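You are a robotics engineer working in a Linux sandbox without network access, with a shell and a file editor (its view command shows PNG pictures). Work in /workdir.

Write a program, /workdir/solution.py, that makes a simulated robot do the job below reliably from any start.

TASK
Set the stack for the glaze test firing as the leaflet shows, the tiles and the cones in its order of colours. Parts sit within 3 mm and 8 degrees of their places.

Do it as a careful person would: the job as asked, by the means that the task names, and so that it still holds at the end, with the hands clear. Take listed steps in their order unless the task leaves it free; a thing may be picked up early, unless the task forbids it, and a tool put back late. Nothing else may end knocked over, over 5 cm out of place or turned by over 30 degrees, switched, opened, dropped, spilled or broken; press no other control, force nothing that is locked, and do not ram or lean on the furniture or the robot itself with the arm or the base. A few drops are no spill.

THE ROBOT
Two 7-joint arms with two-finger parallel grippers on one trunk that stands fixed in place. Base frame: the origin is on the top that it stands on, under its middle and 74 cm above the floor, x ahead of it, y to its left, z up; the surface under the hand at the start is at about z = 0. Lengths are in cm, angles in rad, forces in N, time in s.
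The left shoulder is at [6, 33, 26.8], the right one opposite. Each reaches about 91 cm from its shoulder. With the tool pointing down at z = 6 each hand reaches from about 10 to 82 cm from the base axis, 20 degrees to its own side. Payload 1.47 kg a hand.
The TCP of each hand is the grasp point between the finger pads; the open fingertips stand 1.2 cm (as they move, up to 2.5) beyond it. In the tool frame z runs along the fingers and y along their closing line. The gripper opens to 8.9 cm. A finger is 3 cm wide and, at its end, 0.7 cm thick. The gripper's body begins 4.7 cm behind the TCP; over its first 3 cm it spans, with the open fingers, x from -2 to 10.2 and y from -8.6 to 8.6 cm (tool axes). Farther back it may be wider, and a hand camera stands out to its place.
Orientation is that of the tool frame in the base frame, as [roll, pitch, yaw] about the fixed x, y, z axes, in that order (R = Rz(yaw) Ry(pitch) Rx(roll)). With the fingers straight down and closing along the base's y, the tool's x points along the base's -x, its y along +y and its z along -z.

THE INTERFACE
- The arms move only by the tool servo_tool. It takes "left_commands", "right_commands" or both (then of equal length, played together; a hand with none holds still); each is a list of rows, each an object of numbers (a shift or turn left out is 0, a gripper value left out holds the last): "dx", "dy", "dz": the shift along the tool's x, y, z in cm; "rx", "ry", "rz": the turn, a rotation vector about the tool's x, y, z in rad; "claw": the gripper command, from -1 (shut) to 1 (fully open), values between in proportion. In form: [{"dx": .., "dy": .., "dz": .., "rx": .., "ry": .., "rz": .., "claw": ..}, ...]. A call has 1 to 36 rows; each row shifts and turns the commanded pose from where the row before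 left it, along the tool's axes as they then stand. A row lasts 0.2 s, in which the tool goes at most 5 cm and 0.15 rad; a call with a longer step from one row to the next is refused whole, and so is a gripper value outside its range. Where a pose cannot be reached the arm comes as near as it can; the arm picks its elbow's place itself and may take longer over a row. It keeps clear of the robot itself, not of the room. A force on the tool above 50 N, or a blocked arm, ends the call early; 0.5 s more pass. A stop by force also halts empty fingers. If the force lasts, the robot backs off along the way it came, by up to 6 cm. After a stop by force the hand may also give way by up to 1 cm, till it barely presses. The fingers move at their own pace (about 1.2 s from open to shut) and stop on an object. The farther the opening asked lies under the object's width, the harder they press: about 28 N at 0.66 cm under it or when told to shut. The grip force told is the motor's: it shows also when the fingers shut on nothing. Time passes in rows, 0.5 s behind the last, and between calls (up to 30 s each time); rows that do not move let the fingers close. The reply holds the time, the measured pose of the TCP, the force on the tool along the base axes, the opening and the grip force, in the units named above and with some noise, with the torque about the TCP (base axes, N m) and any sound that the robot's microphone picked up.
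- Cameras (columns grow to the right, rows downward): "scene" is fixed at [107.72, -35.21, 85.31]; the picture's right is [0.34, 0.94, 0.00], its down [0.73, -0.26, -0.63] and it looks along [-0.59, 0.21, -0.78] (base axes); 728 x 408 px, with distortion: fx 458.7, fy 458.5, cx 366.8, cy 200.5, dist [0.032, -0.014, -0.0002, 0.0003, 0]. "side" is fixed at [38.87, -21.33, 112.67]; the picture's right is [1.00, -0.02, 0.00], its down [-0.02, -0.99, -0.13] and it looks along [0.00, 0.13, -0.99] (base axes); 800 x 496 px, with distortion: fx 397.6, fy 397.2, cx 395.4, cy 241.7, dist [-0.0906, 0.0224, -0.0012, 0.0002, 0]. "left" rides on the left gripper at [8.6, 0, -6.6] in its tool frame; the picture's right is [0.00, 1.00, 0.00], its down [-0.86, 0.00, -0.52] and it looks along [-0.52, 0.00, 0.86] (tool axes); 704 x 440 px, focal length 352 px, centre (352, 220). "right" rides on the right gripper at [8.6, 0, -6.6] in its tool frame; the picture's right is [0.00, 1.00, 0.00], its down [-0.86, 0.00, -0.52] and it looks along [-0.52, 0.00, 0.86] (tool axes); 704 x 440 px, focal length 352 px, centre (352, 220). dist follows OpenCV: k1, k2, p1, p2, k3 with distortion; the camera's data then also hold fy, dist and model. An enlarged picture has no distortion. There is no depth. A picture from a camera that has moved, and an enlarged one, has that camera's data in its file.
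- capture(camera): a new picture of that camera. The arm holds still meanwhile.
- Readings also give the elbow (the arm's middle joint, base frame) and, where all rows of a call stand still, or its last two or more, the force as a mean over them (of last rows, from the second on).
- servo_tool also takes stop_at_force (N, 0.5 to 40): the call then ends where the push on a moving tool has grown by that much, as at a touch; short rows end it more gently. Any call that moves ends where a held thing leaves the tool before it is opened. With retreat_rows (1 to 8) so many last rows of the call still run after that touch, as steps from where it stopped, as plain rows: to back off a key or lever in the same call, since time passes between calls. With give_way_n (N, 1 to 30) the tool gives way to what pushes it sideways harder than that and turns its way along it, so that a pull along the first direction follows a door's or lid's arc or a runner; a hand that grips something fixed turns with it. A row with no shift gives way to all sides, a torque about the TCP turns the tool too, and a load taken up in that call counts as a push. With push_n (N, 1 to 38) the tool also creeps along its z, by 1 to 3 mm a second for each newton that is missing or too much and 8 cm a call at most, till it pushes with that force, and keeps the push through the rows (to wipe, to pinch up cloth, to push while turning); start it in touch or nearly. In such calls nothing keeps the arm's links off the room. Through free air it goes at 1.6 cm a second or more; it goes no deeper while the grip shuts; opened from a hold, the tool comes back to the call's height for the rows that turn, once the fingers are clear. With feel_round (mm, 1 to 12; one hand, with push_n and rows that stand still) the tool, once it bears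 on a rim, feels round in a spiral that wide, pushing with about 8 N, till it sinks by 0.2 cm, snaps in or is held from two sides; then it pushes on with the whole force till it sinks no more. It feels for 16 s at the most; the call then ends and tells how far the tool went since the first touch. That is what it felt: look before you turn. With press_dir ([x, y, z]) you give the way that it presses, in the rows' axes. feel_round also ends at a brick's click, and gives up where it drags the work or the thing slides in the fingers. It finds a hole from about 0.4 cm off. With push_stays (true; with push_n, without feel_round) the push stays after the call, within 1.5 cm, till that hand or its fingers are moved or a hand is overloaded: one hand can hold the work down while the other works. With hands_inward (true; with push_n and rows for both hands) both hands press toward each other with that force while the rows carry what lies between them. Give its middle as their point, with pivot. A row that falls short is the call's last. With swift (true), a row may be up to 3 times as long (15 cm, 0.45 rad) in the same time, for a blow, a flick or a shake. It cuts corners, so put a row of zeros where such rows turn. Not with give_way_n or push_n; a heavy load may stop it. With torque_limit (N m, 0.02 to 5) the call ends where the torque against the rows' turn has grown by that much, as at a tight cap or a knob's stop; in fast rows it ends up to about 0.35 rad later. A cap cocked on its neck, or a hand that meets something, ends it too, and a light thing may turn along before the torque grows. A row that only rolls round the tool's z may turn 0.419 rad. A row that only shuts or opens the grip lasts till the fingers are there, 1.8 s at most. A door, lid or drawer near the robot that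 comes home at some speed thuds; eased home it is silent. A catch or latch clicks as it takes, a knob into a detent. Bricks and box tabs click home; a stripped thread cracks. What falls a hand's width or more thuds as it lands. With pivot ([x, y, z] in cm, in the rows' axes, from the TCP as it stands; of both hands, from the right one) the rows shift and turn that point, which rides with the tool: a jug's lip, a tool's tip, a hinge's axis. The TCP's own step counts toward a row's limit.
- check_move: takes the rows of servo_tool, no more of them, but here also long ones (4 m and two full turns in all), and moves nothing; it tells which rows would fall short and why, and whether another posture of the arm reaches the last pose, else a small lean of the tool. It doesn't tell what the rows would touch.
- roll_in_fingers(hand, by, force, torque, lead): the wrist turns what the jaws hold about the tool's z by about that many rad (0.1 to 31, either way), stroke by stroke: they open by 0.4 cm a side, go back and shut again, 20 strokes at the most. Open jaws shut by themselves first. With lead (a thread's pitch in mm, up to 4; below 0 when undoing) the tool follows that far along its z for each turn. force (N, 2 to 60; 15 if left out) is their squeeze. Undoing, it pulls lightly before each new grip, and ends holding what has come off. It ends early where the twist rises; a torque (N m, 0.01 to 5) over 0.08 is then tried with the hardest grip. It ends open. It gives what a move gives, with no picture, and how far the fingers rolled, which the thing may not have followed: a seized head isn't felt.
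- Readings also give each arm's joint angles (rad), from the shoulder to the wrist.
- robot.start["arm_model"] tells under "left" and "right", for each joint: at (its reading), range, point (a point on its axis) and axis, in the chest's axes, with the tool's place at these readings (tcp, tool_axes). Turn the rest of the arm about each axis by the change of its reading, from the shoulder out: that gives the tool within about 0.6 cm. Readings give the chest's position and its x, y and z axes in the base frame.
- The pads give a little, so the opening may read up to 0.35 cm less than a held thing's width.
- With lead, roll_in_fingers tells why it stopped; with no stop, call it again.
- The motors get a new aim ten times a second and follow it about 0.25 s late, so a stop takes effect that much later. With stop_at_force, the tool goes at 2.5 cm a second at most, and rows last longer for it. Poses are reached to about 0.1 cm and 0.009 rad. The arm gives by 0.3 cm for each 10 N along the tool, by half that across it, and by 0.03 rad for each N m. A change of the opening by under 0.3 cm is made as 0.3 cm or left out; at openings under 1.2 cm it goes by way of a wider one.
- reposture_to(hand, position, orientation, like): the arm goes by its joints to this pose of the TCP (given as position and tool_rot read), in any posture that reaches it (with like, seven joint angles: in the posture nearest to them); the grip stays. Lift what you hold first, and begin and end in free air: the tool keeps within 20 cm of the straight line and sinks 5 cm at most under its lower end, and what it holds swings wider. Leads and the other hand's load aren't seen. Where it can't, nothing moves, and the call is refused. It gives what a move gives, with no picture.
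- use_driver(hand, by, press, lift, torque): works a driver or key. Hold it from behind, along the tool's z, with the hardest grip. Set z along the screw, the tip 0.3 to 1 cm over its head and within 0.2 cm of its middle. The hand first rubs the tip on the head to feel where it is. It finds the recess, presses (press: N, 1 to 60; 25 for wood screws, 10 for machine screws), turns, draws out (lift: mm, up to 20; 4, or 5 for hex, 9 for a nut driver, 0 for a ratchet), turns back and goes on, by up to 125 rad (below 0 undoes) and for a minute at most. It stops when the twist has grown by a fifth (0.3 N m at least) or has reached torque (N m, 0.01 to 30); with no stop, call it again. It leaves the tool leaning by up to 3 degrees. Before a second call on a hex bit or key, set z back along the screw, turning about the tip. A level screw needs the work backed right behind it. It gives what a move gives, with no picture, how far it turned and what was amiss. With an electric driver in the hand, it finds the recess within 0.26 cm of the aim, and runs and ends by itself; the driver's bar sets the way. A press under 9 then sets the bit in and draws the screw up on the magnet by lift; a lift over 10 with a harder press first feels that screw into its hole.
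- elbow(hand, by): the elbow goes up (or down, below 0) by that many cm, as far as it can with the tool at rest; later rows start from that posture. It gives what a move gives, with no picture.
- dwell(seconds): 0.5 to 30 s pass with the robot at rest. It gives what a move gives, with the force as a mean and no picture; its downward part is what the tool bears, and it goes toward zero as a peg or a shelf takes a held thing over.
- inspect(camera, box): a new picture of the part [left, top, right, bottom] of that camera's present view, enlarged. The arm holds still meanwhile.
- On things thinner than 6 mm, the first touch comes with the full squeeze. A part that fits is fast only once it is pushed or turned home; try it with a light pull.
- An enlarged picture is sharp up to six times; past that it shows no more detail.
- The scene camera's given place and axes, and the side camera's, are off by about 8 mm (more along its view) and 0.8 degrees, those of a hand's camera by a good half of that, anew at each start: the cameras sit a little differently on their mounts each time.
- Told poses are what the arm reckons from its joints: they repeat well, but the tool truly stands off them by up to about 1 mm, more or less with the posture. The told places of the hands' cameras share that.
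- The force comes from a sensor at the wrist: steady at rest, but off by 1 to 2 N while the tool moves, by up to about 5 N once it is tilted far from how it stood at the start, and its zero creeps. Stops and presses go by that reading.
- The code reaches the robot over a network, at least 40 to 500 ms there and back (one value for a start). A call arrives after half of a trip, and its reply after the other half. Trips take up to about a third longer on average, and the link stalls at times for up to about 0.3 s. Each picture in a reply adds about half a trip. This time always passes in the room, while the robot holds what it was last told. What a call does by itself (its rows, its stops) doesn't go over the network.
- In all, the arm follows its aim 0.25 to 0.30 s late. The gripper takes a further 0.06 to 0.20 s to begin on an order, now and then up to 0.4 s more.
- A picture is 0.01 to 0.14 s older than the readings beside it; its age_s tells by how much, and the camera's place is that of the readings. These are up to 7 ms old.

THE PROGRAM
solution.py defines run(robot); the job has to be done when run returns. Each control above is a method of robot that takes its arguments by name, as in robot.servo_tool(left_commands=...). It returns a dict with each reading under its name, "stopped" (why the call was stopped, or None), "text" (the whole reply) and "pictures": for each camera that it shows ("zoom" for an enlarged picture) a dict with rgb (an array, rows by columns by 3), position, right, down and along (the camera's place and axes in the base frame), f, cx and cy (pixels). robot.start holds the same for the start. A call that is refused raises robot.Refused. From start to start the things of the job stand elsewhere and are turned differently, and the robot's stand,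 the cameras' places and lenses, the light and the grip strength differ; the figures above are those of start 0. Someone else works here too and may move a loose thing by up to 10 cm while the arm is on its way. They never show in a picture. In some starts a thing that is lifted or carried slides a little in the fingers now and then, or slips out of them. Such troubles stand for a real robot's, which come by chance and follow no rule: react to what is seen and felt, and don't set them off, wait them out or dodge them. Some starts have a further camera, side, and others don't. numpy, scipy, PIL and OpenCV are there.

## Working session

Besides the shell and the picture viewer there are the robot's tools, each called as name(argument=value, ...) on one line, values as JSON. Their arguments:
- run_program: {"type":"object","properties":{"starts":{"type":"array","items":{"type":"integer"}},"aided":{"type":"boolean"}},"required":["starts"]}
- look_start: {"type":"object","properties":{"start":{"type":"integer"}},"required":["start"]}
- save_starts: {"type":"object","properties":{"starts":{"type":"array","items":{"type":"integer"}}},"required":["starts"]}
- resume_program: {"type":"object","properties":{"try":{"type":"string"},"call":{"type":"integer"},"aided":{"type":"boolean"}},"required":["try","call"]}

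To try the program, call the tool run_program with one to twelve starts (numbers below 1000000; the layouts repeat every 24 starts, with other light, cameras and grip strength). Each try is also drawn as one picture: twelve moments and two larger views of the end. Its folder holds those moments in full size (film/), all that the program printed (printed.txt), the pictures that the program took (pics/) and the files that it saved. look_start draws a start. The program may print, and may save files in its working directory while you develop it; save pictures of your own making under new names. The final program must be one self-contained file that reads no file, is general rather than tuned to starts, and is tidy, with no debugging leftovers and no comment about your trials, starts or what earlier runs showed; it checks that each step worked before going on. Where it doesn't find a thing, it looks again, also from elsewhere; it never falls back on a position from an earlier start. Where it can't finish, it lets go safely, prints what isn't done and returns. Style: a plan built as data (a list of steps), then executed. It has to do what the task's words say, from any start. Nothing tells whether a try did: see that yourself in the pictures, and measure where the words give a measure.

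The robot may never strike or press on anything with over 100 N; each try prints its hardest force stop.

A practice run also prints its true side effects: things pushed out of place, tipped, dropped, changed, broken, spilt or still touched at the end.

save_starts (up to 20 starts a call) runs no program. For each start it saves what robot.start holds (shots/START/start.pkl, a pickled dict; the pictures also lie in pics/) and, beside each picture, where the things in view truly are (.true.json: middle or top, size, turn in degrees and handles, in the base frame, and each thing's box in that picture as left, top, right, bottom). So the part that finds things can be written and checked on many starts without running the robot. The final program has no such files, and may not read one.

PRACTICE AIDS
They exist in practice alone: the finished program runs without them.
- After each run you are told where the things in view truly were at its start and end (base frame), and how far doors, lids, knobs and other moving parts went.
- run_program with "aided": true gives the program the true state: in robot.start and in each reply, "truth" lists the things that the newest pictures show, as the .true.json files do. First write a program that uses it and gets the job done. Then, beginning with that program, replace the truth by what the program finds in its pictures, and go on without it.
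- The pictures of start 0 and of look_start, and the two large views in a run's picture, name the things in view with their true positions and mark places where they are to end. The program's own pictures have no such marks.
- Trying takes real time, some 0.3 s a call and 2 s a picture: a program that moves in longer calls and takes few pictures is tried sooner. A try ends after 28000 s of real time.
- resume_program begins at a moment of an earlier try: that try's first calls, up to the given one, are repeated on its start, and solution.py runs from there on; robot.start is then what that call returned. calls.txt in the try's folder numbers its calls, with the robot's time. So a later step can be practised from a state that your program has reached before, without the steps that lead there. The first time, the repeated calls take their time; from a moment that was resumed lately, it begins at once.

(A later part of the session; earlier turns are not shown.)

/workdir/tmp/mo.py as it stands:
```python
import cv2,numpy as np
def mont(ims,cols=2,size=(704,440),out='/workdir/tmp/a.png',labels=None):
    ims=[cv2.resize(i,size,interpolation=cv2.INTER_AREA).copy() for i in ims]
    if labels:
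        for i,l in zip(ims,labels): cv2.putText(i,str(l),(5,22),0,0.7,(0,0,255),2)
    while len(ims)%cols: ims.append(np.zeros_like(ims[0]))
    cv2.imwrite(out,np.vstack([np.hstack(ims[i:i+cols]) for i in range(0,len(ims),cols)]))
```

```bash
cd /workdir && cat src/45_fit.py src/40_view.py
```

```text
# ------------------------------------------------------------ finding and measuring things

def edges_in_view(view, kind, pose, screens, outline_only=False):
    """The edge points of a thing that a view shows: their numbers, their places, their
    outward normals in the picture, and the share of the outline that they make up."""
    edges, eye = kind.edges, view.eye
    local = (inverse(pose) @ eye)[:3, 3]
    facing = (edges.faces[..., :3] @ local + edges.faces[..., 3] > 0).sum(1)
    if outline_only:
        index = np.flatnonzero((facing == 1) & (edges.colours != ""))
        index = index[::len(index) // 90 + 1]
    else:
        sharp = np.sum(edges.faces[:, 0, :3] * edges.faces[:, 1, :3], axis=1) < 0.6
        index = np.flatnonzero((facing == 1) | (facing == 2) & sharp)
    whole = len(index)
    for solid in kind.solids:
        index = index[~solid.hides(local, edges.points[index], -0.02)]
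    index = index[view.sees(apply(pose, edges.points[index]), screens)]
    across = np.cross(edges.points[index] - local, edges.lines[index])
    across *= np.sign(np.sum(across * (local - edges.middles[index]), axis=1))[:, None]
    normals = across @ pose[:3, :3].T @ eye[:3, :2]
    normals /= length(normals)[:, None] + 1e-9
    colours = np.where(facing[index] == 1, edges.colours[index], "")
    return index, apply(pose, edges.points[index]), normals, colours, len(index) / max(whole, 1)


def match(kind, pose, shifts, views, screens, slack):
    """How well the colours in the views agree with the pose after each shift; 1 at best."""
    total, weight = np.zeros(len(shifts)), 0.15
    for view in views:
        index, points, normals, colours, share = edges_in_view(view, kind, pose, screens, True)
        if len(index) < 6:
            continue
        inward = apply(pose, kind.edges.middles[index]) - points
        pixels, depth = view.project(points + shifts[:, None])
        outer = pixels + normals * np.maximum(2.5, slack * view.focal[0] / depth.clip(2))[..., None]
        depths = np.minimum(np.where(index % 2, 1.5, 4) * slack / length(inward), 0.5)
        inner = view.project(points + inward * depths[:, None] + shifts[:, None])[0]
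        agreement = np.zeros(depth.shape)
        for colour in set(colours):
            own = colours == colour
            agreement[:, own] = view.chance(colour, inner[:, own]) - view.chance(colour, outer[:, own])
        total += share * agreement.mean(1)
        weight += share
    return total / weight


def trace(view, pixels, normals, colours, reach):
    """How far along each normal the nearest strong edge lies (pixels), and how clear it is."""
    step = max(0.5, reach / 10)
    offsets = np.arange(-int(reach / step) - 5, int(reach / step) + 6) * step
    line = pixels[:, None] + offsets[:, None] * normals[:, None]
    aside = normals[:, None, ::-1] * (-1.3, 1.3)
    rgb = pick(view.rgb, np.stack([line - aside, line, line + aside])).mean(0)
    contrast = rgb @ np.array([(0.33, 0.34, 0.33), (1.2, -1.2, 0), (0, 1, -1)]).T
    slope = length(gaussian_filter1d(contrast, max(1.0, 0.9 / step), axis=1, order=1)) / step
    merit = np.sqrt(slope) * np.exp(-(offsets / reach) ** 2 / 2)
    for colour in set(colours) - {""}:
        own = colours == colour
        chance = view.chance(colour, line[own])
        merit[own] *= 0.4 + (np.roll(chance, 5, axis=1) - np.roll(chance, -5, axis=1)).clip(0)
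    peak = (slope > np.roll(slope, 1, axis=1)) & (slope >= np.roll(slope, -1, axis=1))
    merit *= peak & (np.abs(offsets) <= reach)
    best, rows = merit.argmax(1).clip(1, len(offsets) - 2), np.arange(len(pixels))
    before, top, after = (slope[rows, best + k] for k in (-1, 0, 1))
    finer = (after - before) / (2 * (2 * top - before - after).clip(1e-6))
    clear = ((top * max(1, step) - 1.2) / 3).clip(0, 1) * (merit[rows, best] > 0)
    return offsets[best] + step * finer.clip(-0.5, 0.5), clear


def freedom(spreads, about=np.eye(4)):
    """The twists by which a pose may be off, from six spreads along and about some axes."""
    axes, point = about[:3, :3], about[:3, 3]
    return np.block([[axes, np.cross(point, axes.T).T], [np.zeros((3, 3)), axes]]) * spreads


def on_table(thing, shift, turn, height=0.0):
    """The freedom of a thing that lies on something level."""
    spreads = (shift, shift, height, 0, 0, turn if thing.kind.turns or thing.pose[2, 2] < 0.9 else 0)
    return freedom(spreads, inverse(thing.pose) @ at(*thing.middle))


def fit(things, views, others, freedoms, reaches=(0.6, 0.3, 0.15)):
    """Moves the things, views and cameras in freedoms until the edges meet those seen.

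    Returns for each thing the share of its visible edge points that were met, and their count.
    """
    slots = {block: slice(6 * n, 6 * n + 6) for n, block in enumerate(freedoms)}
    state, support = np.zeros(6 * len(slots)), {}
    for reach in reaches:
        rows, misses, weights, scales, owners = [np.zeros((0, len(state)))], [[]], [[]], [[]], []
        for thing in things:
            screens = Screens(solids_of({*things, *others} - {thing}))
            for view in views:
                index, points, normals, colours, _ = edges_in_view(view, thing.kind, thing.pose, screens)
                if len(index) < 3:
                    continue
                pixels, depth = view.project(points)
                size = depth / view.focal[0]
                miss, clear = trace(view, pixels, normals, colours, max(2.5, reach / np.median(size)))
                local = apply(inverse(view.eye), points)
                pull = np.c_[normals, -np.sum(normals * local[:, :2], axis=1) / depth]
                own = pull @ view.eye[:3, :3].T @ thing.pose[:3, :3]
                by_view = -np.c_[pull, np.cross(local, pull)]
                row = np.zeros((len(index), len(state)))
                for block, slope in ((thing, np.c_[own, np.cross(thing.kind.edges.points[index], own)]),
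                                     (view, by_view), (view.camera, by_view)):
                    if block in slots:
                        row[:, slots[block]] = slope @ freedoms[block]
                rows.append(row)
                misses.append(miss * size)
                weights.append(clear * np.where((colours == "") & (reach > 0.35), 0.2, 1))
                scales.append(np.hypot(0.025, 0.6 * size))
                owners += [thing] * len(index)
        rows, misses, weights, scales = map(np.concatenate, (rows, misses, weights, scales))
        step = np.zeros(len(state))
        for blur in reach * np.array([1, 0.5, 0.25, 0.1, 0.1]):
            trust = weights / (1 + (misses - rows @ step) ** 2 / (scales ** 2 + blur ** 2)) ** 2
            weighted = rows.T * trust / (2 * scales) ** 2
            step = np.linalg.solve(weighted @ rows + np.eye(len(state)), weighted @ misses - state)
        state += step
        for block, slot in slots.items():
            block.pose = block.pose @ twist(freedoms[block] @ step[slot])
        met = weights * np.exp(-((misses - rows @ step) / scales) ** 2 / 4)
        for thing in things:
            own = np.array([owner is thing for owner in owners], bool)
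            support[thing] = Support(met[own].sum() / (own.sum() + 3), own.sum())
    return support


Support = namedtuple("Support", "share count")


def as_seen(thing, view, others):
    """A thing's kind with only the edge points that a view shows clearly, each just where it shows."""
    index, points, normals, colours, _ = edges_in_view(view, thing.kind, thing.pose, Screens(solids_of(others)))
    if len(index) < 10:
        return thing.kind
    pixels, depth = view.project(points)
    size = depth / view.focal[0]
    miss, clear = trace(view, pixels, normals, colours, max(2.5, 0.2 / np.median(size)))
    points = points + (normals * (miss * size)[:, None]) @ view.eye[:3, :2].T
    kind = copy.copy(thing.kind)
    edges = Edges(*(column[index] for column in kind.edges))._replace(points=apply(inverse(thing.pose), points))
    kind.edges, kind.solids = Edges(*(column[clear > 0.4] for column in edges)), []
    return kind


def grid(step, count):
    """Level shifts on a square grid."""
    steps = np.arange(-count, count + 1) * step
    return box(steps, steps, (0,))


def search(kind, pose, views, others, spread, turns):
    """The best match for the pose, after level shifts up to spread and those turns about
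    the upright through its middle, as (score, thing)."""
    screens = Screens(solids_of(others))
    thing = Thing(kind, pose)
    views = [view for view in views if view.frames(apply(pose, kind.corners)).any()]
    for step in spread / 5 / 3 ** np.arange(2 + (spread > 6)):
        shifts, pivot = grid(step, 5), at(*thing.middle)
        poses = [pivot @ at(yaw=turn) @ inverse(pivot) @ thing.pose for turn in turns]
        scores = np.array([match(kind, p, shifts, views, screens, 0.7 * step) for p in poses])
        turn, shift = np.unravel_index(scores.argmax(), scores.shape)
        thing.pose = at(*shifts[shift]) @ poses[turn]
        turns = np.arange(-2, 3) * (turns[1] - turns[0]) / 2.5 if len(turns) > 1 else [0]
    return scores.max(), thing


def all_turns(kind, pose):
    """Turns about the upright that cover every look of a thing that lies like this."""
    count = kind.turns if pose[2, 2] > 0.9 else 1
    return np.arange(0, 2 * np.pi / count - 0.01, np.pi / 15) if count else [0.0]


def settle(thing, views, others):
    """Fits a thing's edges, also with the turns that its colours do not tell apart."""
    upright = thing.pose[2, 2] > 0.9
    turns = {PLAQUE: (0, np.pi)}.get(thing.kind, (0,))
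    if thing.kind.turns == 3 and upright:
        turns = np.arange(4) * np.pi / 6
    results, others = [], [other for other in others if other is not thing]
    reaches = [reach for reach in (2, 1.2, 0.6, 0.3, 0.15, 0.15) if reach < max(1, thing.kind.radius / 10)]
    for turn in turns:
        trial = Thing(thing.kind, thing.pose @ at(yaw=turn))
        freedoms = {trial: on_table(trial, 2, 0.5, 0 if upright else 0.2)}
        results.append((fit([trial], views, others, freedoms, reaches)[trial], trial.pose))
    support, thing.pose = max(results, key=lambda result: result[0].share)
    return support


def chart(colour, views, area):
    """How much the views agree that each point of a grid has that colour."""
    votes, seen = np.zeros(area.shape[:2]), np.full(area.shape[:2], 0.3)
    coarse = area[1::3, 1::3]
    for view in views:
        sees = np.uint8(view.sees(coarse.reshape(-1, 3)).reshape(coarse.shape[:2]))
        sees = cv2.resize(sees, area.shape[1::-1], interpolation=cv2.INTER_NEAREST)
        votes += sees * view.chance(colour, view.project(area)[0])
        seen += sees
    return votes / seen


def spots(kind, stand, turns, views, area):
    """The places in an area (a grid of points) where a thing's colours gather, best first."""
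    steps = np.array([area[1, 0] - area[0, 0], area[0, 1] - area[0, 0]])[:, :2]
    half = int((length(apply(stand, kind.corners)[:, :2]).max() + 2.5) / length(steps[0]))
    cells = np.moveaxis(np.mgrid[-half:half + 1, -half:half + 1], 0, -1) @ steps
    fields, charts = np.zeros((len(turns), *area.shape[:2])), {}
    for colour, corners in kind.patches:
        corners = apply(stand, corners)
        key = colour, corners[:, 2].mean().round(1)
        if key not in charts:
            charts[key] = chart(colour, views, area + (0, 0, key[1]))
        for field, turn in zip(fields, turns):
            sides = ConvexHull(apply(at(yaw=turn), corners)[:, :2]).equations
            outside = (cells @ sides[:, :2].T + sides[:, 2]).max(-1)
            inner, outer = outside < 0.2, (outside > 0.5) & (outside < 2.5)
            stencil = inner / inner.sum() - outer / outer.sum()
            field += cv2.filter2D(charts[key], -1, stencil, borderType=cv2.BORDER_CONSTANT)
    field = fields.max(0) / len(kind.patches)
    peaks = (field > 0.12) & (field == cv2.dilate(field, np.ones((7, 7))))
    return area[peaks][np.argsort(-field[peaks])]


def overlaps(thing, solids):
    """Whether the core of a thing lies in any of the solids."""
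    core = apply(thing.pose, (thing.kind.corners + thing.kind.middle) / 2)
    return nearest(solids, np.vstack([core, thing.middle]), 1).min() < -0.1


def find(kind, stands, views, others, area, count=1, turns=None):
    """The best matches in the area for things of a kind that lie in one of these ways."""
    matches = []
    larger = solids_of(other for other in others if other.kind.radius >= kind.radius)
    for stand in stands:
        angles = turns or all_turns(kind, stand)
        places = spots(kind, stand, angles, views, area)
        off_the_robot = nearest(views[0].screens.solids, places + (0, 0, 0.5), 2) > 0.8
        poses = [at(*place) @ stand for place in places[off_the_robot]]
        poses = [pose for pose in poses if not overlaps(Thing(kind, pose), larger)]
        matches += [search(kind, pose, views, others, max(1.5, 0.3 * kind.radius), angles)
                    for pose in poses[:count + 3]]
    found = []
    for score, thing in sorted(matches, key=lambda pair: -pair[0])[:count + 3]:
        if score > 0.25:
            support = settle(thing, views, others)
            if support.share > 0.3 and not overlaps(thing, solids_of(others)):
                found.append((score + support.share, thing))
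    best = []
    note("   ", kind.name, [(*t.pose[:2, 3].round(), round(s, 2)) for s, t in found])  #D
    for score, thing in sorted(found, key=lambda pair: -pair[0]):
        if len(best) < count and not overlaps(thing, solids_of(best)):
            thing.score = score  #D
            best.append(thing)
    return best
# ------------------------------------------------------------------------------ pictures

# Each material's spread in hue, and its tones from light to shade as redness, yellowness
# and log brightness, all taken against the table's.
COLOURS = {
    "table": (0.009, [(0.02, 0.008, 0.2), (-0.012, -0.006, -0.05), (0.003, 0.02, -0.8)]),
    "white": (0.008, [(0.02, -0.025, 0.7), (0.028, -0.012, 0.25)]),
    "cream": (0.009, [(0.033, 0.018, 0.6), (0.042, 0.038, 0.15), (0.06, 0.09, -0.3)]),
    "tan": (0.012, [(0.08, 0.08, 0.45), (0.09, 0.11, 0.05), (0.125, 0.18, -0.5)]),
    "brown": (0.016, [(0.11, 0.05, -0.1), (0.12, 0.09, -0.5), (0.17, 0.13, -1.1)]),
    "orange": (0.018, [(0.19, 0.155, 0.3), (0.22, 0.19, 0), (0.3, 0.27, -0.7)]),
    "red": (0.025, [(0.33, 0.15, -0.1), (0.36, 0.18, -0.5), (0.47, 0.25, -0.9)]),
    "green": (0.025, [(-0.16, 0.02, 0), (-0.2, 0.04, -0.6)]),
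    "blue": (0.03, [(-0.07, -0.29, 0.1), (-0.1, -0.31, -0.5)]),
    "yellow": (0.025, [(0.06, 0.24, 0.2), (0.1, 0.32, -0.4)]),
    "pink": (0.02, [(0.16, -0.01, 0.3), (0.21, 0.06, -0.2), (0.29, 0.1, -0.6)]),
    "grey": (0.01, [(0.008, -0.055, -0.2), (0.015, -0.02, -0.7), (0.028, 0.01, -0.95)]),
    "teal": (0.02, [(-0.11, -0.12, 0), (-0.14, -0.12, -0.6)]),
    "black": (0.02, [(0.02, -0.03, -1.3), (0.03, 0.02, -2)]),
}
TONE_LOW, TONE_STEP, TONE_BINS = np.array([(-0.28, -0.38, -2), (0.005, 0.005, 0.15), (160, 150, 21)])


def tones(rgb):
    """Redness, yellowness and log brightness of pixels."""
    red, green, blue = np.moveaxis(rgb + 4, -1, 0)
    total = red + green + blue
    return np.stack([(red - green) / total, (red + green - 2 * blue) / (2 * total),
                     np.log(total / 3)], -1)


def colour_chances():
    """For each material, the chance that a pixel in each bin of tones shows it."""
    grid = (np.indices(TONE_BINS.astype(int)).reshape(3, -1).T + 0.5) * TONE_STEP + TONE_LOW
    weights = {}
    for colour, (spread, line) in COLOURS.items():
        scale = np.array([spread, spread, 0.2])
        nearest = np.inf
        for a, b in itertools.pairwise(line / scale):
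            offset = grid / scale - a
            share = (offset @ (b - a) / length(b - a) ** 2).clip(0, 1)
            nearest = np.minimum(nearest, length(offset - share[:, None] * (b - a)))
        weights[colour] = (1 + nearest ** 2 / 8) ** -6
    total = sum(weights.values()) + 3e-4
    return {colour: (weight / total).astype(np.float32) for colour, weight in weights.items()}


CHANCES = colour_chances()


class Screens:
    """Solids and spheres that may stand in a line of sight."""

    def __init__(self, solids=(), centres=np.zeros((0, 3)), radii=np.zeros(0)):
        self.solids, self.centres, self.radii = list(solids), centres, radii
        self.low, self.high = np.reshape([(s.low, s.high) for s in solids], (-1, 2, 3)).swapaxes(0, 1)

    def hide(self, eye, points, grown=0.1):
        rays, centres = points - eye, self.centres - eye
        far = length(rays)[:, None]
        along = (rays @ centres.T / far).clip(0, far)
        hidden = (length(centres) ** 2 - along ** 2 < self.radii ** 2).any(1)
        near = ((self.low < np.maximum(points.max(0), eye) + 0.2)
                & (self.high > np.minimum(points.min(0), eye) - 0.2))
        for index in np.flatnonzero(near.all(1)):
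            hidden |= self.solids[index].hides(eye, points, grown)
        return hidden


class Camera:
    """What stays the same in a camera's pictures: its seat on its mount and its colour cast."""

    def __init__(self):
        self.pose, self.table = np.eye(4), None

    def balance(self, views):
        """Takes the table's colour from the space ahead of the robot."""
        ahead = box(np.arange(0, 70), np.arange(-40, 40), (0,))
        rgb = np.vstack([pick(view.rgb, view.project(ahead[view.sees(ahead)])[0]) for view in views])
        rgb = rgb[(rgb.min(1) > 25) & (rgb[:, 2] < 1.05 * rgb[:, 1])]
        if len(rgb) > 100:
            tone = tones(rgb) / (0.022, 0.022, 0.6)
            greenness = 0.3 * tone[:, 1] - tone[:, 0]
            near = np.abs(greenness - np.percentile(greenness, 88)) < 0.3
            for _ in range(4):
                near = length(tone - np.median(tone[near], axis=0)) < 1
            self.table = np.median(rgb[near], axis=0)


def pick(image, pixels):
    """The image's values at pixels (..., 2), interpolated."""
    flat = pixels.reshape(-1, 2).astype(np.float32)
    rows = np.resize(flat, (len(flat) // 1000 + 1, 1000, 2))
    values = cv2.remap(image, rows, None, cv2.INTER_LINEAR, borderMode=cv2.BORDER_REPLICATE)
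    values = values.reshape((-1,) + image.shape[2:])[:len(flat)]
    return values.reshape(pixels.shape[:-1] + image.shape[2:]).astype(np.float32)


class View:
    """A picture and the robot as it stood then. Its pose is the error of the arm's reckoning."""

    def __init__(self, picture, camera, screens):
        self.camera, self.screens, self.pose = camera, screens, np.eye(4)
        axes = np.c_[picture["right"], picture["down"], picture["along"]]
        self.told = frame(Rotation.from_matrix(axes).as_matrix(), picture["position"])
        self.focal = np.array([picture["f"], picture.get("fy", picture["f"])])
        self.centre = np.array([picture["cx"], picture["cy"]]) - 0.5
        self.rgb = picture["rgb"]
        if "dist" in picture:
            lens = np.r_[np.c_[np.diag(self.focal), self.centre], [(0, 0, 1)]]
            self.rgb = cv2.undistort(self.rgb, lens, np.array(picture["dist"]))

    @property
    def eye(self):
        return self.told @ self.camera.pose @ self.pose

    def bins(self):
        """The bin of each pixel's tone."""
        rgb = cv2.GaussianBlur(self.rgb.astype(np.float32), (0, 0), 0.8)
        tone = tones(rgb * np.float32(self.camera.table.mean() / self.camera.table))
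        usual = np.log(self.camera.table.mean())
        table = (length(tone[..., :2]) < 0.012) & (np.abs(tone[..., 2] - usual) < 0.7)
        tone[..., 2] -= np.median(tone[table, 2]) if table.mean() > 0.03 else usual
        index = ((tone - TONE_LOW) / TONE_STEP).clip(0, TONE_BINS - 1).astype(np.int32)
        return np.ravel_multi_index(np.moveaxis(index, -1, 0), TONE_BINS.astype(int)).astype(np.int32)

    def chance(self, colour, pixels):
        """The chance that the pixels show that material."""
        return pick(chance_map(self, colour), pixels)

    def project(self, points):
        """The pixels of points, and their depths."""
        local = apply(inverse(self.eye), points)
        return local[..., :2] / local[..., 2:].clip(0.1) * self.focal + self.centre, local[..., 2]

    def frames(self, points):
        pixels, depth = self.project(points)
        size = np.array(self.rgb.shape[1::-1])
        return (depth > 2) & (pixels > 4).all(-1) & (pixels < size - 5).all(-1)

    def sees(self, points, *screens):
        seen = self.frames(points)
        for screen in (self.screens, *screens):
            if seen.any():
                seen[seen] = ~screen.hide(self.eye[:3, 3], points[seen])
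        return seen


@functools.lru_cache(maxsize=32)
def chance_map(view, colour):
    return CHANCES[colour][view.bins]
```

```bash
cd /workdir && cat src/50_space.py src/20_arm.py; cat tmp/lib.py; cat dev.py 2>/dev/null || cat src/dev.py
```

```text
# ------------------------------------------------------------------------ room to move in

TRAVEL_ROOM = 2.0       # kept around the hand and its load on free moves
TIGHT_ROOM = 0.15       # kept around the fingers beside a part
ARM_ROOM = 1.2          # kept around the arm's links on top of either
LOW_ELBOW = 1.2         # past this lean of the upper arm the robot raises its elbow by itself
BENT_WRIST = 0.3        # the robot finds no way to a wrist that is straighter than this
FAR = 5.0               # more room than this does not matter

# The camera mast between the arms, and the space behind the robot's table.
MAST = [Solid(corners) for corners in (
    cylinder(5.1, 0, 4.2, corners=12), cylinder(3.8, 4, 7.2, corners=12),
    box((-11, 7.7), (-3, 3), (6.8, 9.7)),
    np.vstack([ring(2.3, 9, x=-1, corners=8), ring(2.3, 70, x=-15.6, corners=8)]),
    box((-24, 8), (-10, 10), (62, 100)))]
BEHIND = Solid(box((-100, -28), (-100, 100), (-1, 32)))


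def wall_solids(wall):
    """The wall and the shelf on it, from the pose of the table's back edge (x into the wall)."""
    return [Solid(box(xs, (-200, 200), zs)).moved(wall)
            for xs, zs in (((1, 100), (-10, 200)), ((-21, 100), (71, 200)))]


def nearest(solids, points, reach):
    """Each point's distance from the solids, up to that reach."""
    distance = np.full(len(points), float(reach))
    order = np.argsort(points[:, 2])
    x, y, z = points[order].T
    for solid in solids:
        low, high = solid.low - reach, solid.high + reach
        a, b = np.searchsorted(z, (low[2], high[2]))
        near = order[a:b][(x[a:b] > low[0]) & (x[a:b] < high[0])
                          & (y[a:b] > low[1]) & (y[a:b] < high[1])]
        if len(near):
            distance[near] = np.minimum(distance[near], solid.distance(points[near]))
    return distance


class Space:
    """The room that an arm has among solids, above a floor and beside the other arm's spheres.

    load is what the hand holds, as a thing in the tool's axes.
    """

    def __init__(self, arm, solids, spheres, width, load=None, floor=0.0):
        self.arm, self.solids, self.spheres, self.floor, self.load = arm, solids, spheres, floor, load
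        self.points, self.extra = hand_skin(round(width, 1))
        self.bulk = HAND_SOLIDS[:3]
        if load:
            more = skin(load.solids, max(1.2, load.kind.radius / 6))
            self.points, self.extra = np.vstack([self.points, more]), np.r_[self.extra, 0 * more[:, 0]]
            self.bulk = self.bulk + load.solids
        self.peaks = np.vstack([s.corners[::len(s.corners) // 9 + 1] for s in solids])

    def hand_room(self, tools):
        points = apply(tools, self.points)
        room = nearest(self.solids + self.arm.column, points.reshape(-1, 3), TRAVEL_ROOM + 1)
        room = np.minimum(room.reshape(points.shape[:2]), points[..., 2] - self.floor) - self.extra
        pose, peak = np.nonzero(length(self.peaks - tools[:, None, :3, 3]) < 25)
        local = np.einsum("nji,nj->ni", tools[pose, :3, :3], self.peaks[peak] - tools[pose, :3, 3])
        room = room.min(1)
        np.minimum.at(room, pose, nearest(self.bulk, local, TRAVEL_ROOM + 1))
        return room

    def arm_room(self, q):
        centres, tools = self.arm.spheres(q)
        links, radii = self.arm.links, self.arm.radii
        outer = centres[:, links < 7]
        room = nearest(self.solids, outer.reshape(-1, 3), FAR + 7).reshape(outer.shape[:2])
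        room = np.minimum(room, outer[..., 2] - self.floor * (links[links < 7] > 4))
        room = (room - radii[links < 7]).min(1)
        outer = centres[:, (links > 4) & (links < 7)]
        column = self.arm.column[0].distance(outer.reshape(-1, 3)).reshape(outer.shape[:2])
        room = np.minimum(room, column.min(1) - 5)
        if self.load:
            corners = apply(tools @ self.load.pose, self.load.kind.corners[:8])
            centres = np.concatenate([centres, corners], 1)
            links, radii = np.r_[links, [7] * 8], np.r_[radii, [1] * 8]
        for these, (those, sizes) in (
                (links > 0, self.spheres),
                (links > 5, (centres[:, links < 4], radii[links < 4] - 1)),
                (links > 6, (centres[:, links == 4], radii[links == 4] - 1))):
            apart = length(centres[:, these, None] - those[..., None, :, :])
            room = np.minimum(room, (apart - radii[these, None] - sizes).min((1, 2)))
        return room - ARM_ROOM

    def room(self, q):
        room = self.arm_room(q)
        free = room > -2
        if free.any():
            room[free] = np.minimum(room[free], self.hand_room(self.arm.tool(q[free])))
        return room

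    def lean(self, tools):
        """How far a shelf in the hand leans; any other load may lean as it likes."""
        if not self.load or self.load.kind is not TOP_SHELF:
            return np.zeros(len(tools))
        return np.arccos((tools @ self.load.pose)[:, 2, 2].clip(-1, 1))

    def passable(self, starts, ends):
        """Which of these straight moves of the joints are clear and keep to the arm's rules."""
        first, last = self.arm.tool(starts)[:, :3, 3], self.arm.tool(ends)[:, :3, 3]
        rooms = np.c_[self.room(starts), self.room(ends)] - 0.3
        sweep = np.abs(ends - starts) @ (40, 40, 30, 30, 15, 15, 8)
        good = (starts[:, 5] * ends[:, 5] > 0) | (self.load is None)
        for parts in 2 ** np.arange(1, 8):
            index = np.repeat(np.flatnonzero(good & (sweep / parts > 1.5)), parts // 2)
            if not len(index):
                break
            share = np.resize(np.arange(1, parts, 2) / parts, len(index))[:, None]
            q = starts[index] + share * (ends - starts)[index]
            tools, a, b = self.arm.tool(q), first[index], last[index]
            tcp = tools[:, :3, 3]
            along = np.sum((tcp - a) * (b - a), axis=1) / (length(b - a) ** 2 + 1e-6)
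            fine = ((length(tcp - a - along.clip(0, 1)[:, None] * (b - a)) < 16)
                    & (tcp[:, 2] > np.minimum(a[:, 2], b[:, 2]) - 3.5) & (self.lean(tools) < 0.2))
            good[index[~fine]] = False
            needed = (rooms[index] + 0.05 * sweep[index, None] * np.c_[share, 1 - share]).min(1)
            index, q, needed = (a[good[index]] for a in (index, q, needed))
            if len(index):
                good[index[self.room(q) < needed.clip(max=TRAVEL_ROOM)]] = False
        return good

    def raised(self, q, height):
        tools = self.arm.tool(q)
        for share in (0.25, 0.5, 0.75, 1):
            q = self.arm.follow(q, at(z=height * share) @ tools, 1)
        return q

    def waypoints(self, start, goal, spread, random):
        """Free postures scattered round the way between two postures."""
        ends = np.array([start, goal])
        high = [self.raised(ends, height) for height in (6, 12, 22)]
        share = random.uniform(0, 1, (90, 1)).round(1)
        q = high[1][0] + share * (high[1][1] - high[1][0]) + random.normal(0, spread, (90, 7))
        for _ in range(4 if self.load and self.load.kind is TOP_SHELF else 0):
            loads = self.arm.tool(q) @ self.load.pose
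            level = frame(spin(2, np.arctan2(loads[:, 1, 0], loads[:, 0, 0])), loads[:, :3, 3])
            q = self.arm.follow(q, level @ inverse(self.load.pose), 2)
        q = np.vstack([*high, q])
        q = q[(self.arm.room_in_joints(q) > 0.12) & (self.lean(self.arm.tool(q)) < 0.05)
              & (np.abs(q[:, 1]) < max(LOW_ELBOW, *np.abs(ends[:, 1]))) & (np.abs(q[:, 5]) > BENT_WRIST)]
        return q[self.room(q) > TRAVEL_ROOM + 0.4] if len(q) else q

    def route(self, start, goal, random, direct=True):
        """Postures that lead from start to goal by clear moves, or None."""
        if direct and self.passable(start[None], goal[None])[0]:
            return [goal]
        if self.load and start[5] * goal[5] < 0:
            return None
        trees = [[(0.0, [start])], [(0.0, [goal])]]
        tried = {(0, 0)}
        for spread in (0.15, 0.3, 0.45, 0.6, 0.8, 0.5, 1.0, 0.7, 1.2):
            samples = self.waypoints(start, goal, spread, random)
            for tree in trees if len(samples) else ():
                costs, tips = np.array([c for c, _ in tree]), np.array([p[-1] for _, p in tree])
                prices = travel_time(samples[:, None], tips)
                parents = (prices + 0.2 * costs).argmin(1)
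                for n in np.flatnonzero(self.passable(tips[parents], samples)):
                    cost, path = tree[parents[n]]
                    tree.append((cost + prices[n, parents[n]], path + [samples[n]]))
            (out, a), (back, b) = ((np.array([c for c, _ in t]), np.array([p[-1] for _, p in t]))
                                   for t in trees)
            joins = travel_time(a[:, None], b)
            ranking = np.argsort(joins * 2 + out[:, None] + back, axis=None)
            pairs = (divmod(int(n), len(b)) for n in ranking)
            pairs = list(itertools.islice((pair for pair in pairs if pair not in tried), 80))
            tried.update(pairs)
            i, j = np.reshape(pairs, (-1, 2)).T.astype(int)
            joined = self.passable(a[i], b[j]) if pairs else np.zeros(0, bool)
            if joined.any():
                best = np.where(joined, joins[i, j] + out[i] + back[j], np.inf).argmin()
                return self.shortened(trees[0][i[best]][1] + trees[1][j[best]][1][::-1], direct)
        return None

    def shortened(self, path, direct):
        """The path without its start and without the postures that can be left out."""
        path, kept, here = np.array(path), [], 0
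        while here < len(path) - 1:
            clear = self.passable(np.tile(path[here], (len(path) - here - 1, 1)), path[here + 1:])
            clear[-1] &= direct or here > 0
            here += 1 + max(np.flatnonzero(clear), default=0)
            kept.append(path[here])
        return kept


def easy(arm, q):
    """Which postures the robot readily takes and leaves."""
    return (arm.room_in_joints(q) > 0.25) & (np.abs(q[:, 1]) < LOW_ELBOW) & (q[:, 5] > BENT_WRIST)


def travel_time(a, b):
    """About how many seconds a move between postures takes; the wrist is slow to bend over."""
    change = np.abs(a - b)
    return (1.2 * change.any(-1) + 0.8 * change.max(-1) + 0.5 * change @ (1, 1, 0.8, 0.8, 0.5, 0.5, 0.1)
            + 5 * (a[..., 5] * b[..., 5] < 0))


# --------------------------------------------------------------------------- the robot

FULL_OPENING = 8.9
# Spheres that cover the right arm, as (link, from, to, radius, count) in the axes of each
# link. The left arm is its mirror image.
ARM_SPHERES = [
    (2, (0, 7, 0), (0, 7, 11), 6.0, 3), (2, (0, 0, 12), (0, 0, 22), 5.3, 3),
    (3, (2.5, 1, 26), (5.25, 2, 29.3), 5.9, 2),
    (4, (0, -6, 0), (-7.75, -6, 7.5), 5.7, 3), (4, (-7.75, 0, 8), (-7.75, 0, 21), 5.0, 4),
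    (5, (0, -4, -10), (0, -6, 0), 4.7, 3),
    (6, (0, 1, 0), (0, 1, 0), 5.0, 1), (6, (-7.6, 0, -2), (-7.6, 0, 8), 4.7, 3),
    (7, (0, 0, -12.5), (0, 0, -7), 5.5, 2), (7, (-6, 0, -10.5), (-9.2, 0, -8.3), 2.4, 2),
    (7, (0, -4.5, -4.5), (0, 4.5, -4.5), 3.2, 2), (7, (0, -1.5, 0), (0, 1.5, 0), 3.0, 2),
]
HAND_CAMERA = frame(spin(1, -0.543) @ spin(2, np.pi / 2), (8.6, 0, -6.6))


def fingertip_reach(width):
    """How far the fingertips stand beyond the TCP at an opening."""
    return np.sqrt(5.5 ** 2 - (width / 2 - 0.9) ** 2) - 3.0


@functools.cache
def finger_solids(width):
    """Pad, finger and knuckle on either side, in tool axes."""
    tip, inner = fingertip_reach(width), width / 2
    elbow_y, elbow_z = inner + 5.25 - 0.1 * width, -3.4 - 0.4 * width
    shapes = [
        np.vstack([box((-1.6, 1.6), (inner, inner + 0.7), (tip,)),
                   box((-1.6, 1.6), (inner, inner + 1.3), (tip - 1.0, tip - 4.1))]),
        box((-1.6, 1.6), (inner + 0.5, inner + 2.0), (tip - 3.8, -4.8)),
        np.vstack([box((-0.7, 0.7), (inner + 1.5,), (tip - 4.0,)),
                   box((-0.7, 0.7), (elbow_y,), (elbow_z + 0.3, elbow_z - 0.5)),
                   box((-0.7, 0.7), (4.5,), (-5.0, elbow_z - 2.0))]),
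    ]
    return [Solid(shape * (1, side, 1)) for shape in shapes for side in (1, -1)]


HAND_SOLIDS = [Solid(corners) for corners in (
    np.vstack([slab(4.8, 9.8, (-4.8,)), slab(5.8, 10.4, (-9,)), slab(7.5, 8.8, (-15.6,))]),
    box((-5.8, -3.0), (-1.8, 1.8), (-8.2, -12.0)),
    np.vstack([box((7.5, 10.9), (-1.3, 1.3), (-6.6, -10.0)), box((3.0,), (-0.5, 0.5), (-12.8,))]),
    box((-1, 1), (-5.6, 5.6), (-15.6, -17.6)),
)]


def skin(solids, spacing):
    """Points about that far apart along all lines between the corners of the solids."""
    points = []
    for solid in solids:
        lines = [np.linspace(a, b, int(length(b - a) / spacing) + 2)
                 for a, b in itertools.combinations(solid.corners, 2)]
        inner = np.vstack(lines)
        inner = inner[solid.distance(inner) > -0.05]
        inner = np.vstack([solid.corners, inner])
        first = np.unique(np.floor(inner / spacing), axis=0, return_index=True)[1]
        points.append(inner[np.union1d(first, np.arange(len(solid.corners)))])
    return np.vstack(points)


@functools.cache
def hand_skin(width):
    """Points that cover the gripper, and the room that each should have beyond a finger's."""
    fingers = finger_solids(width)
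    parts = skin(fingers[:2], 1.0), skin(fingers[2:], 1.5), skin(HAND_SOLIDS, 2.4)
    return np.vstack(parts), np.repeat([0, 0.2, 0.4], [len(part) for part in parts])


class Arm:
    """Kinematics of one arm. Its joints turn about z, y, z, y, z, y, z when it is upright."""

    def __init__(self, start, hand):
        model = start["arm_model"][hand]
        chest = np.array(start["chest axes"]).T
        points = np.array(model["point"]) @ chest.T + start["chest position"]
        axes = np.array(model["axis"]) @ chest.T
        tool = frame(chest @ np.array(model["tool_axes"]).T,
                     chest @ model["tcp"] + start["chest position"])
        for joint in range(6, -1, -1):
            back = Rotation.from_rotvec(-model["at"][joint] * axes[joint]).as_matrix()
            undo = frame(back, points[joint] - back @ points[joint])
            points[joint:], axes[joint:] = apply(undo, points[joint:]), axes[joint:] @ back.T
            tool = undo @ tool
        self.sign = np.sign(axes.sum(1))
        self.limits = np.sort(np.array(model["range"]) * self.sign[:, None], axis=1)
        self.shoulder = points[1]
        foot = dict(x=self.shoulder[0], y=self.shoulder[1], corners=12)
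        self.column = [Solid(cylinder(5.4, 0, 32.5, **foot)), Solid(cylinder(6.6, 0, 1.5, **foot)),
                       Solid(box((-10, 0), (-3, 3), (0, 5)) + self.shoulder * (1, 1, 0))]
        self.upper, self.fore, self.wrist = (
            (b - a) * (1, 0, 1) for a, b in
            ((points[1], points[3]), (points[3], points[5]), (points[5], tool[:3, 3])))
        self.tool_axes = tool[:3, :3].round()
        self.links = np.concatenate([[s[0]] * s[4] for s in ARM_SPHERES])
        self.centres = np.vstack([np.linspace(s[1], s[2], s[4]) for s in ARM_SPHERES])
        self.centres[:, 1] *= 1 if hand == "right" else -1
        self.radii = np.concatenate([[s[3]] * s[4] for s in ARM_SPHERES])

    def chain(self, q):
        """For postures (n, 7): the axes and origin of each link, and the tool's pose."""
        turns = [spin(2, q[:, 0])]
        for joint in range(1, 7):
            turns.append(turns[-1] @ spin(1 if joint % 2 else 2, q[:, joint]))
        shoulder = np.broadcast_to(self.shoulder, (len(q), 3))
        elbow = shoulder + turns[2] @ self.upper
        wrist = elbow + turns[3] @ self.fore
        tcp = wrist + turns[5] @ self.wrist
        origins = np.stack([shoulder, shoulder, shoulder, elbow, wrist, wrist, tcp], 1)
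        return np.stack(turns, 1), origins, frame(turns[6] @ self.tool_axes, tcp)

    def tool(self, q):
        return self.chain(np.atleast_2d(q))[2].reshape(np.shape(q)[:-1] + (4, 4))

    def spheres(self, q):
        """The centres of the covering spheres (n, m, 3), and the tool's pose."""
        turns, origins, tool = self.chain(q)
        link = self.links - 1
        return origins[:, link] + np.einsum("nmij,mj->nmi", turns[:, link], self.centres), tool

    def room_in_joints(self, q):
        return np.minimum(q - self.limits[:, 0], self.limits[:, 1] - q).min(-1)

    def postures(self, poses, samples=48):
        """Postures that reach the poses, for many angles of the last joint: (pose index, q)."""
        last = np.tile(np.linspace(*self.limits[6] * 0.97, samples), len(poses))
        index = np.repeat(np.arange(len(poses)), samples)
        sixth = poses[index, :3, :3] @ self.tool_axes.T @ spin(2, -last)
        reach = poses[index, :3, 3] - sixth @ self.wrist - self.shoulder
        upper, fore = length(self.upper), length(self.fore)
        bend = (length(reach) ** 2 - upper ** 2 - fore ** 2) / (2 * upper * fore)
        index, last, sixth, reach, bend = (
            a[np.abs(bend) < 1] for a in (index, last, sixth, reach, bend))
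        elbow = (np.arccos(bend) + np.arctan2(self.upper[0], self.upper[2])
                 - np.arctan2(self.fore[0], self.fore[2]))
        span = self.upper + spin(1, elbow) @ self.fore
        lean = np.arctan2(span[:, 0], span[:, 2])
        line = (spin(2, np.arctan2(reach[:, 1], reach[:, 0]))
                @ spin(1, np.arccos(reach[:, 2] / length(reach))))
        # The elbow swivels about that line until the forearm is square to the sixth axis.
        x, y, z = np.einsum("nji,nj->in", line, sixth[:, :, 1])
        ratio = -z / (np.tan(elbow - lean) * np.hypot(x, y) + 1e-12)
        found = []
        for side, flip in itertools.product((1, -1), repeat=2):
            swivel = np.arctan2(y, x) + side * np.arccos(ratio.clip(-1, 1))
            third = line @ spin(2, swivel) @ spin(1, -lean)
            rest = np.swapaxes(third @ spin(1, elbow), 1, 2) @ sixth
            q = np.c_[np.arctan2(flip * third[:, 1, 2], flip * third[:, 0, 2]),
                      flip * np.arccos(third[:, 2, 2].clip(-1, 1)),
                      np.arctan2(flip * third[:, 2, 1], -flip * third[:, 2, 0]), elbow,
                      np.arctan2(-rest[:, 0, 1], rest[:, 1, 1]),
                      np.arctan2(-rest[:, 2, 0], rest[:, 2, 2]), last]
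            good = (np.abs(ratio) < 1) & (self.room_in_joints(q) > 0.06)
            found.append((index[good], q[good]))
        return tuple(np.concatenate(column) for column in zip(*found))

    def follow(self, q, poses, rounds=3):
        """The postures after small steps to the poses with the least joint motion."""
        for _ in range(rounds):
            turns, origins, tool = self.chain(q)
            axes = np.stack([turns[:, j, :, 1 if j % 2 else 2] for j in range(7)], 1)
            jacobian = np.concatenate([np.cross(axes, tool[:, None, :3, 3] - origins), 20 * axes], 2)
            turn = np.cross(tool[:, :3, :3], poses[:, :3, :3], axis=1).sum(2) / 2
            error = np.concatenate([poses[:, :3, 3] - tool[:, :3, 3], 20 * turn], 1)
            normal = np.swapaxes(jacobian, 1, 2) @ jacobian + 0.3 * np.eye(6)
            step = (jacobian @ np.linalg.solve(normal, error[..., None]))[..., 0]
            q = q + step.clip(-0.4, 0.4)
        return q


import glob,pickle,time,sys,json
sys.path.insert(0,'/workdir/tmp')
from mo import mont
from tr import truth
exec(compile(''.join(open(f).read() for f in sorted(glob.glob('/workdir/src/*.py'))),'/workdir/tmp/all.py','exec'))
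open('/workdir/tmp/all.py','w').write(''.join(open(f).read() for f in sorted(glob.glob('/workdir/src/*.py'))))
np.set_printoptions(precision=3,suppress=True,linewidth=170,legacy="1.25")
def note(*a): print(*a)
NAMES={'marked bottom shelf':BOTTOM_SHELF,'spigot prop':PROP,'prop extension':EXTENSION,'slotted tile setter':SETTER,'thin top shelf':TOP_SHELF,'cone plaque':PLAQUE,'trial cup':CUP}
NAMES.update({f'{c} trial tile':k for c,k in TILES.items()});NAMES.update({f'{c} witness cone':k for c,k in CONES.items()})
def true_things(T):
    out=[]
    for t in T:
        k=NAMES[t['name']];c=t['centre']
        P=at(c[0],c[1],t['foot_top_z'][0],np.radians(t['yaw']))
        out.append(Thing(k,P))
    return out
def start(s): return pickle.load(open(f'/workdir/shots/{s}/start.pkl','rb'))
def screens_of(st):
    C=[];R=[];S=[]
    for h in HANDS:
        a=Arm(st,h);q=np.array(st[h+'_joint angles'])*a.sign;c,T=a.spheres(q[None]);C.append(c[0]);R.append(a.radii)
        S+=[s.moved(T[0]) for s in finger_solids(8.9)+HAND_SOLIDS[:2]]
    return Screens(S,np.vstack(C),np.concatenate(R))
PAL=dict(table=(60,110,60),white=(255,255,255),cream=(150,220,240),tan=(60,140,200),brown=(30,50,100),orange=(0,100,255),red=(0,0,200),green=(0,220,0),blue=(255,0,0),yellow=(0,240,240),pink=(200,100,255),grey=(128,128,128),teal=(160,160,0),black=(0,0,0))
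def classes(v):
    im=np.zeros(v.bins.shape+(3,))
    for c in COLOURS: im+=CHANCES[c][v.bins][...,None]*PAL[c]
    return im.astype(np.uint8)
def draw(v,things,k=2,im=None):
    im=cv2.resize(v.rgb[...,::-1] if im is None else im,None,fx=k,fy=k,interpolation=cv2.INTER_CUBIC)
    for t in things:
        sc=Screens([s for o in things if o is not t for s in o.solids])
        i,P,n,c,_=edges_in_view(v,t.kind,t.pose,sc)
        for u,cc in zip((v.project(P)[0]+.5)*k-.5,c): cv2.circle(im,(int(u[0]*16),int(u[1]*16)),14,(255,0,255) if cc else (255,255,0),-1,cv2.LINE_AA,4)
    return im
def record(run):
    out=[];n=0
    with open(f'/workdir/runs/{run}/rec.pkl','rb') as f:
        while True:
            try: name,k,r=pickle.load(f)
            except Exception: return out
            if name!='start' and not isinstance(r,str): n+=1
            out.append((n,name,k,r))

class FakeRobot:
    class Refused(Exception): pass
    def __init__(s,st): s.start=st
def load_run(run,upto=None):
    """rig and list of (call, name, View) of a run"""
    rec=record(run); st=dict(rec[0][3])
    files=sorted(glob.glob(f'/workdir/runs/{run}/pics/*.png'))
    for n in st['pictures']: st['pictures'][n]['rgb']=cv2.imread(f'/workdir/runs/{run}/pics/000_{n}.png')[...,::-1].copy()
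    files=[f for f in files if not f.split('/')[-1].startswith('000')]
    rig=Rig(FakeRobot(st)); out=[(0,n,rig.view(n,st['pictures'][n])) for n in rig.cameras]
    for n,name,k,r in rec[1:]:
        if isinstance(r,str): continue
        if upto is not None and n>upto: break
        rig.read(r)
        for cam,p in r.get('pictures',{}).items():
            f=files.pop(0); p['rgb']=cv2.imread(f)[...,::-1].copy()
            out.append((n,k['camera'],rig.view(k['camera'],p)))
    for name,c in rig.cameras.items(): c.balance([v for _,m,v in out if m==name])
    return rig,out
KINDS={k.name:k for k in [BOTTOM_SHELF,LEAFLET,RACK,CONE_STAND,SHELF_REST,*LOOSE_KINDS]}
def true_pose(t):
    k=NAMES[t['name']];c=t['centre'];P=at(c[0],c[1],t['foot_top_z'][0],np.radians(t['yaw']))
    return k,P
def load_bench(run,upto=None,survey=None):
    rig,vs=load_run(run,upto); b=Bench(rig); S=pickle.load(open(f'/workdir/runs/{survey or run}/survey.pkl','rb'))
    b.things=[Thing(KINDS[n],p) for n,p in S['things']]; b.table=Table(*S['table']); b.floor=0.
    for n,(p,t) in S['cams'].items(): rig.cameras[n].pose=p; rig.cameras[n].table=t
    b.views=[v for _,_,v in vs]; b.first_views={n:v for _,n,v in vs[:3]}
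    for v,p in zip(b.views,S['views']): v.pose=p
    return b
def layout(s):
    S=pickle.load(open(f'/workdir/tmp/lay/{s}.pkl','rb')); rig=Rig(FakeRobot(start(s))); b=Bench(rig); rig.read(S['readings'])
    b.things=[Thing(KINDS[n],p) for n,p in S['things']]; b.table=Table(*S['table']); b.floor=0.
    return b
_layout=layout
def layout(s):
    b=_layout(s)
    for t in b.things: t.pose[2,3]=t.kind.stands[2,3]
    return b
LAY=[s for s in range(24) if s!=22]
def plan(b):
    B=b.of_kind(BOTTOM_SHELF)[0].pose
    P=[(SETTER,at(*BAR,1.6))]+[(TILES[c],at(*BAR,1.6)@at(*s,.6)) for c,s in zip(('blue','green','red'),SLOTS)]+[(PROP,at(*d,1.6)) for d in DOTS]+[(EXTENSION,at(*d,6.6)) for d in DOTS]+[(TOP_SHELF,at(z=9.4)),(PLAQUE,at(-2,-3.6,10.3))]+[(CONES[c],at(-2,-3.6,10.3)@at(*s,.5)) for c,s in zip(('yellow','pink','grey'),SOCKETS)]+[(CUP,at(2,3,10.3))]
    return [(k,B@p) for k,p in P]
def stage(s,name,skip=0):
    b=layout(s);done=[]
    for k,goal in plan(b):
        th=[t for t in b.of_kind(k) if t not in done][0];done.append(th)
        if k.name==name:
            if not skip: return b,th,goal,done
            skip-=1
        th.pose=goal
def off(t): return ''


import pickle as _pickle, time as _time, traceback as _tb
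_log = open("log.txt", "w", buffering=1)
_now = {"n": 0, "t": 0}
np.set_printoptions(precision=3, suppress=True, linewidth=200, legacy="1.25")
def note(*a): print(f"[{_now['n']} t{_now['t']:.0f} c{_time.process_time():.0f}]", *a, file=_log)
_print = print
def print(*a, **k):
    if k: _print(*a, **k)
    else: note("PRINT", *a)
_NAMES = {'marked bottom shelf': BOTTOM_SHELF, 'spigot prop': PROP, 'prop extension': EXTENSION, 'slotted tile setter': SETTER, 'thin top shelf': TOP_SHELF, 'cone plaque': PLAQUE, 'trial cup': CUP}
_NAMES.update({f'{c} trial tile': k for c, k in TILES.items()}); _NAMES.update({f'{c} witness cone': k for c, k in CONES.items()})
def off(thing):
    """estimate minus truth"""
    T = [t for t in _now.get("truth") or [] if _NAMES.get(t["name"]) is thing.kind]
    if not T: return ""
    c = apply(thing.pose, thing.kind.corners); mid = thing.middle
    mids = [mid] if thing.kind.turns != 3 else [mid + (thing.pose @ at(yaw=a))[:3, 1] * 0.26 for a in (0, 2.094, 4.189)]
    t, m = min(((t, m) for t in T for m in mids), key=lambda p: length(p[1] - p[0]["centre"]))
    ya = np.degrees(wrap(yaw_of(thing.pose) - np.radians(t["yaw"]), 2 * np.pi / thing.kind.turns)) if thing.kind.turns else 0
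    return f"ERR{(m - t['centre']).round(2)} {ya:.1f}"
def dump(bench, name="survey.pkl"):
    _pickle.dump(dict(things=[(t.kind.name, t.pose) for t in bench.things], table=bench.table and (bench.table.edge, bench.table.low, bench.table.high), cams={n: (c.pose, c.table) for n, c in bench.rig.cameras.items()}, views=[v.pose for v in bench.views]), open(name, "wb"))
_run = run
def run(robot):
    rec = open("rec.pkl", "wb")
    def strip(r): return {k: ({n: {a: b for a, b in p.items() if a != "rgb"} for n, p in v.items()} if k == "pictures" else v) for k, v in r.items()}
    _pickle.dump(("start", {}, strip(robot.start)), rec)
    class Spy:
        Refused = robot.Refused; start = robot.start
        def __getattr__(self, name):
            def f(**k):
                try: r = getattr(robot, name)(**k)
                except robot.Refused as e:
                    _pickle.dump((name, k, str(e)), rec); rec.flush(); note("REFUSED", name, e); raise
                _now["n"] += 1; _now["t"] = r.get("t", _now["t"]); _now["truth"] = r.get("truth", _now.get("truth"))
                _pickle.dump((name, k, strip(r)), rec); rec.flush()
                if r.get("stopped") and "as much as was asked" not in r["stopped"]: note("STOPPED", name, r["stopped"])
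                return r
            return f
    t = _time.time()
    try: _run(Spy())
    except Exception:
        note(_tb.format_exc()); _print(_tb.format_exc().splitlines()[-1])
    _print(f"sim {_now['t']:.0f} real {_time.time() - t:.0f} cpu {_time.process_time():.0f} calls {_now['n']}")
```

```bash
cd /workdir; ls tmp/*.png | head -50; ls runs | head -80 | tr '\n' ' '
```

```text
tmp/a.png
tmp/b.png
tmp/m_left_0.png
tmp/m_left_1.png
tmp/m_right_0.png
tmp/m_right_1.png
tmp/m_scene_0.png
tmp/m_scene_1.png
tmp/m_side_0.png
tmp/m_side_1.png
003_start18 004_start0 004_start1 004_start10 004_start13 004_start14 004_start16 004_start17 004_start2 004_start20 004_start4 004_start8 004_start9 005_start0 006_start0 007_start2 007_start6 008_start21 008_start5 009_start0 009_start1 009_start10 009_start11 009_start2 009_start3 009_start4 009_start5 009_start6 009_start7 009_start8 009_start9 010_start12 010_start13 010_start14 010_start15 010_start16 010_start17 010_start18 010_start19 010_start20 010_start21 010_start23 010_start9 011_start0 011_start1 012_start0 012_start1 012_start4 013_start4 014_start1 015_start0 015_start1 015_start2 015_start3 015_start4 015_start5 016_start0 016_start1 016_start10 016_start11 016_start2 016_start3 016_start4 016_start5 016_start6 016_start7 016_start8 016_start9 
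```

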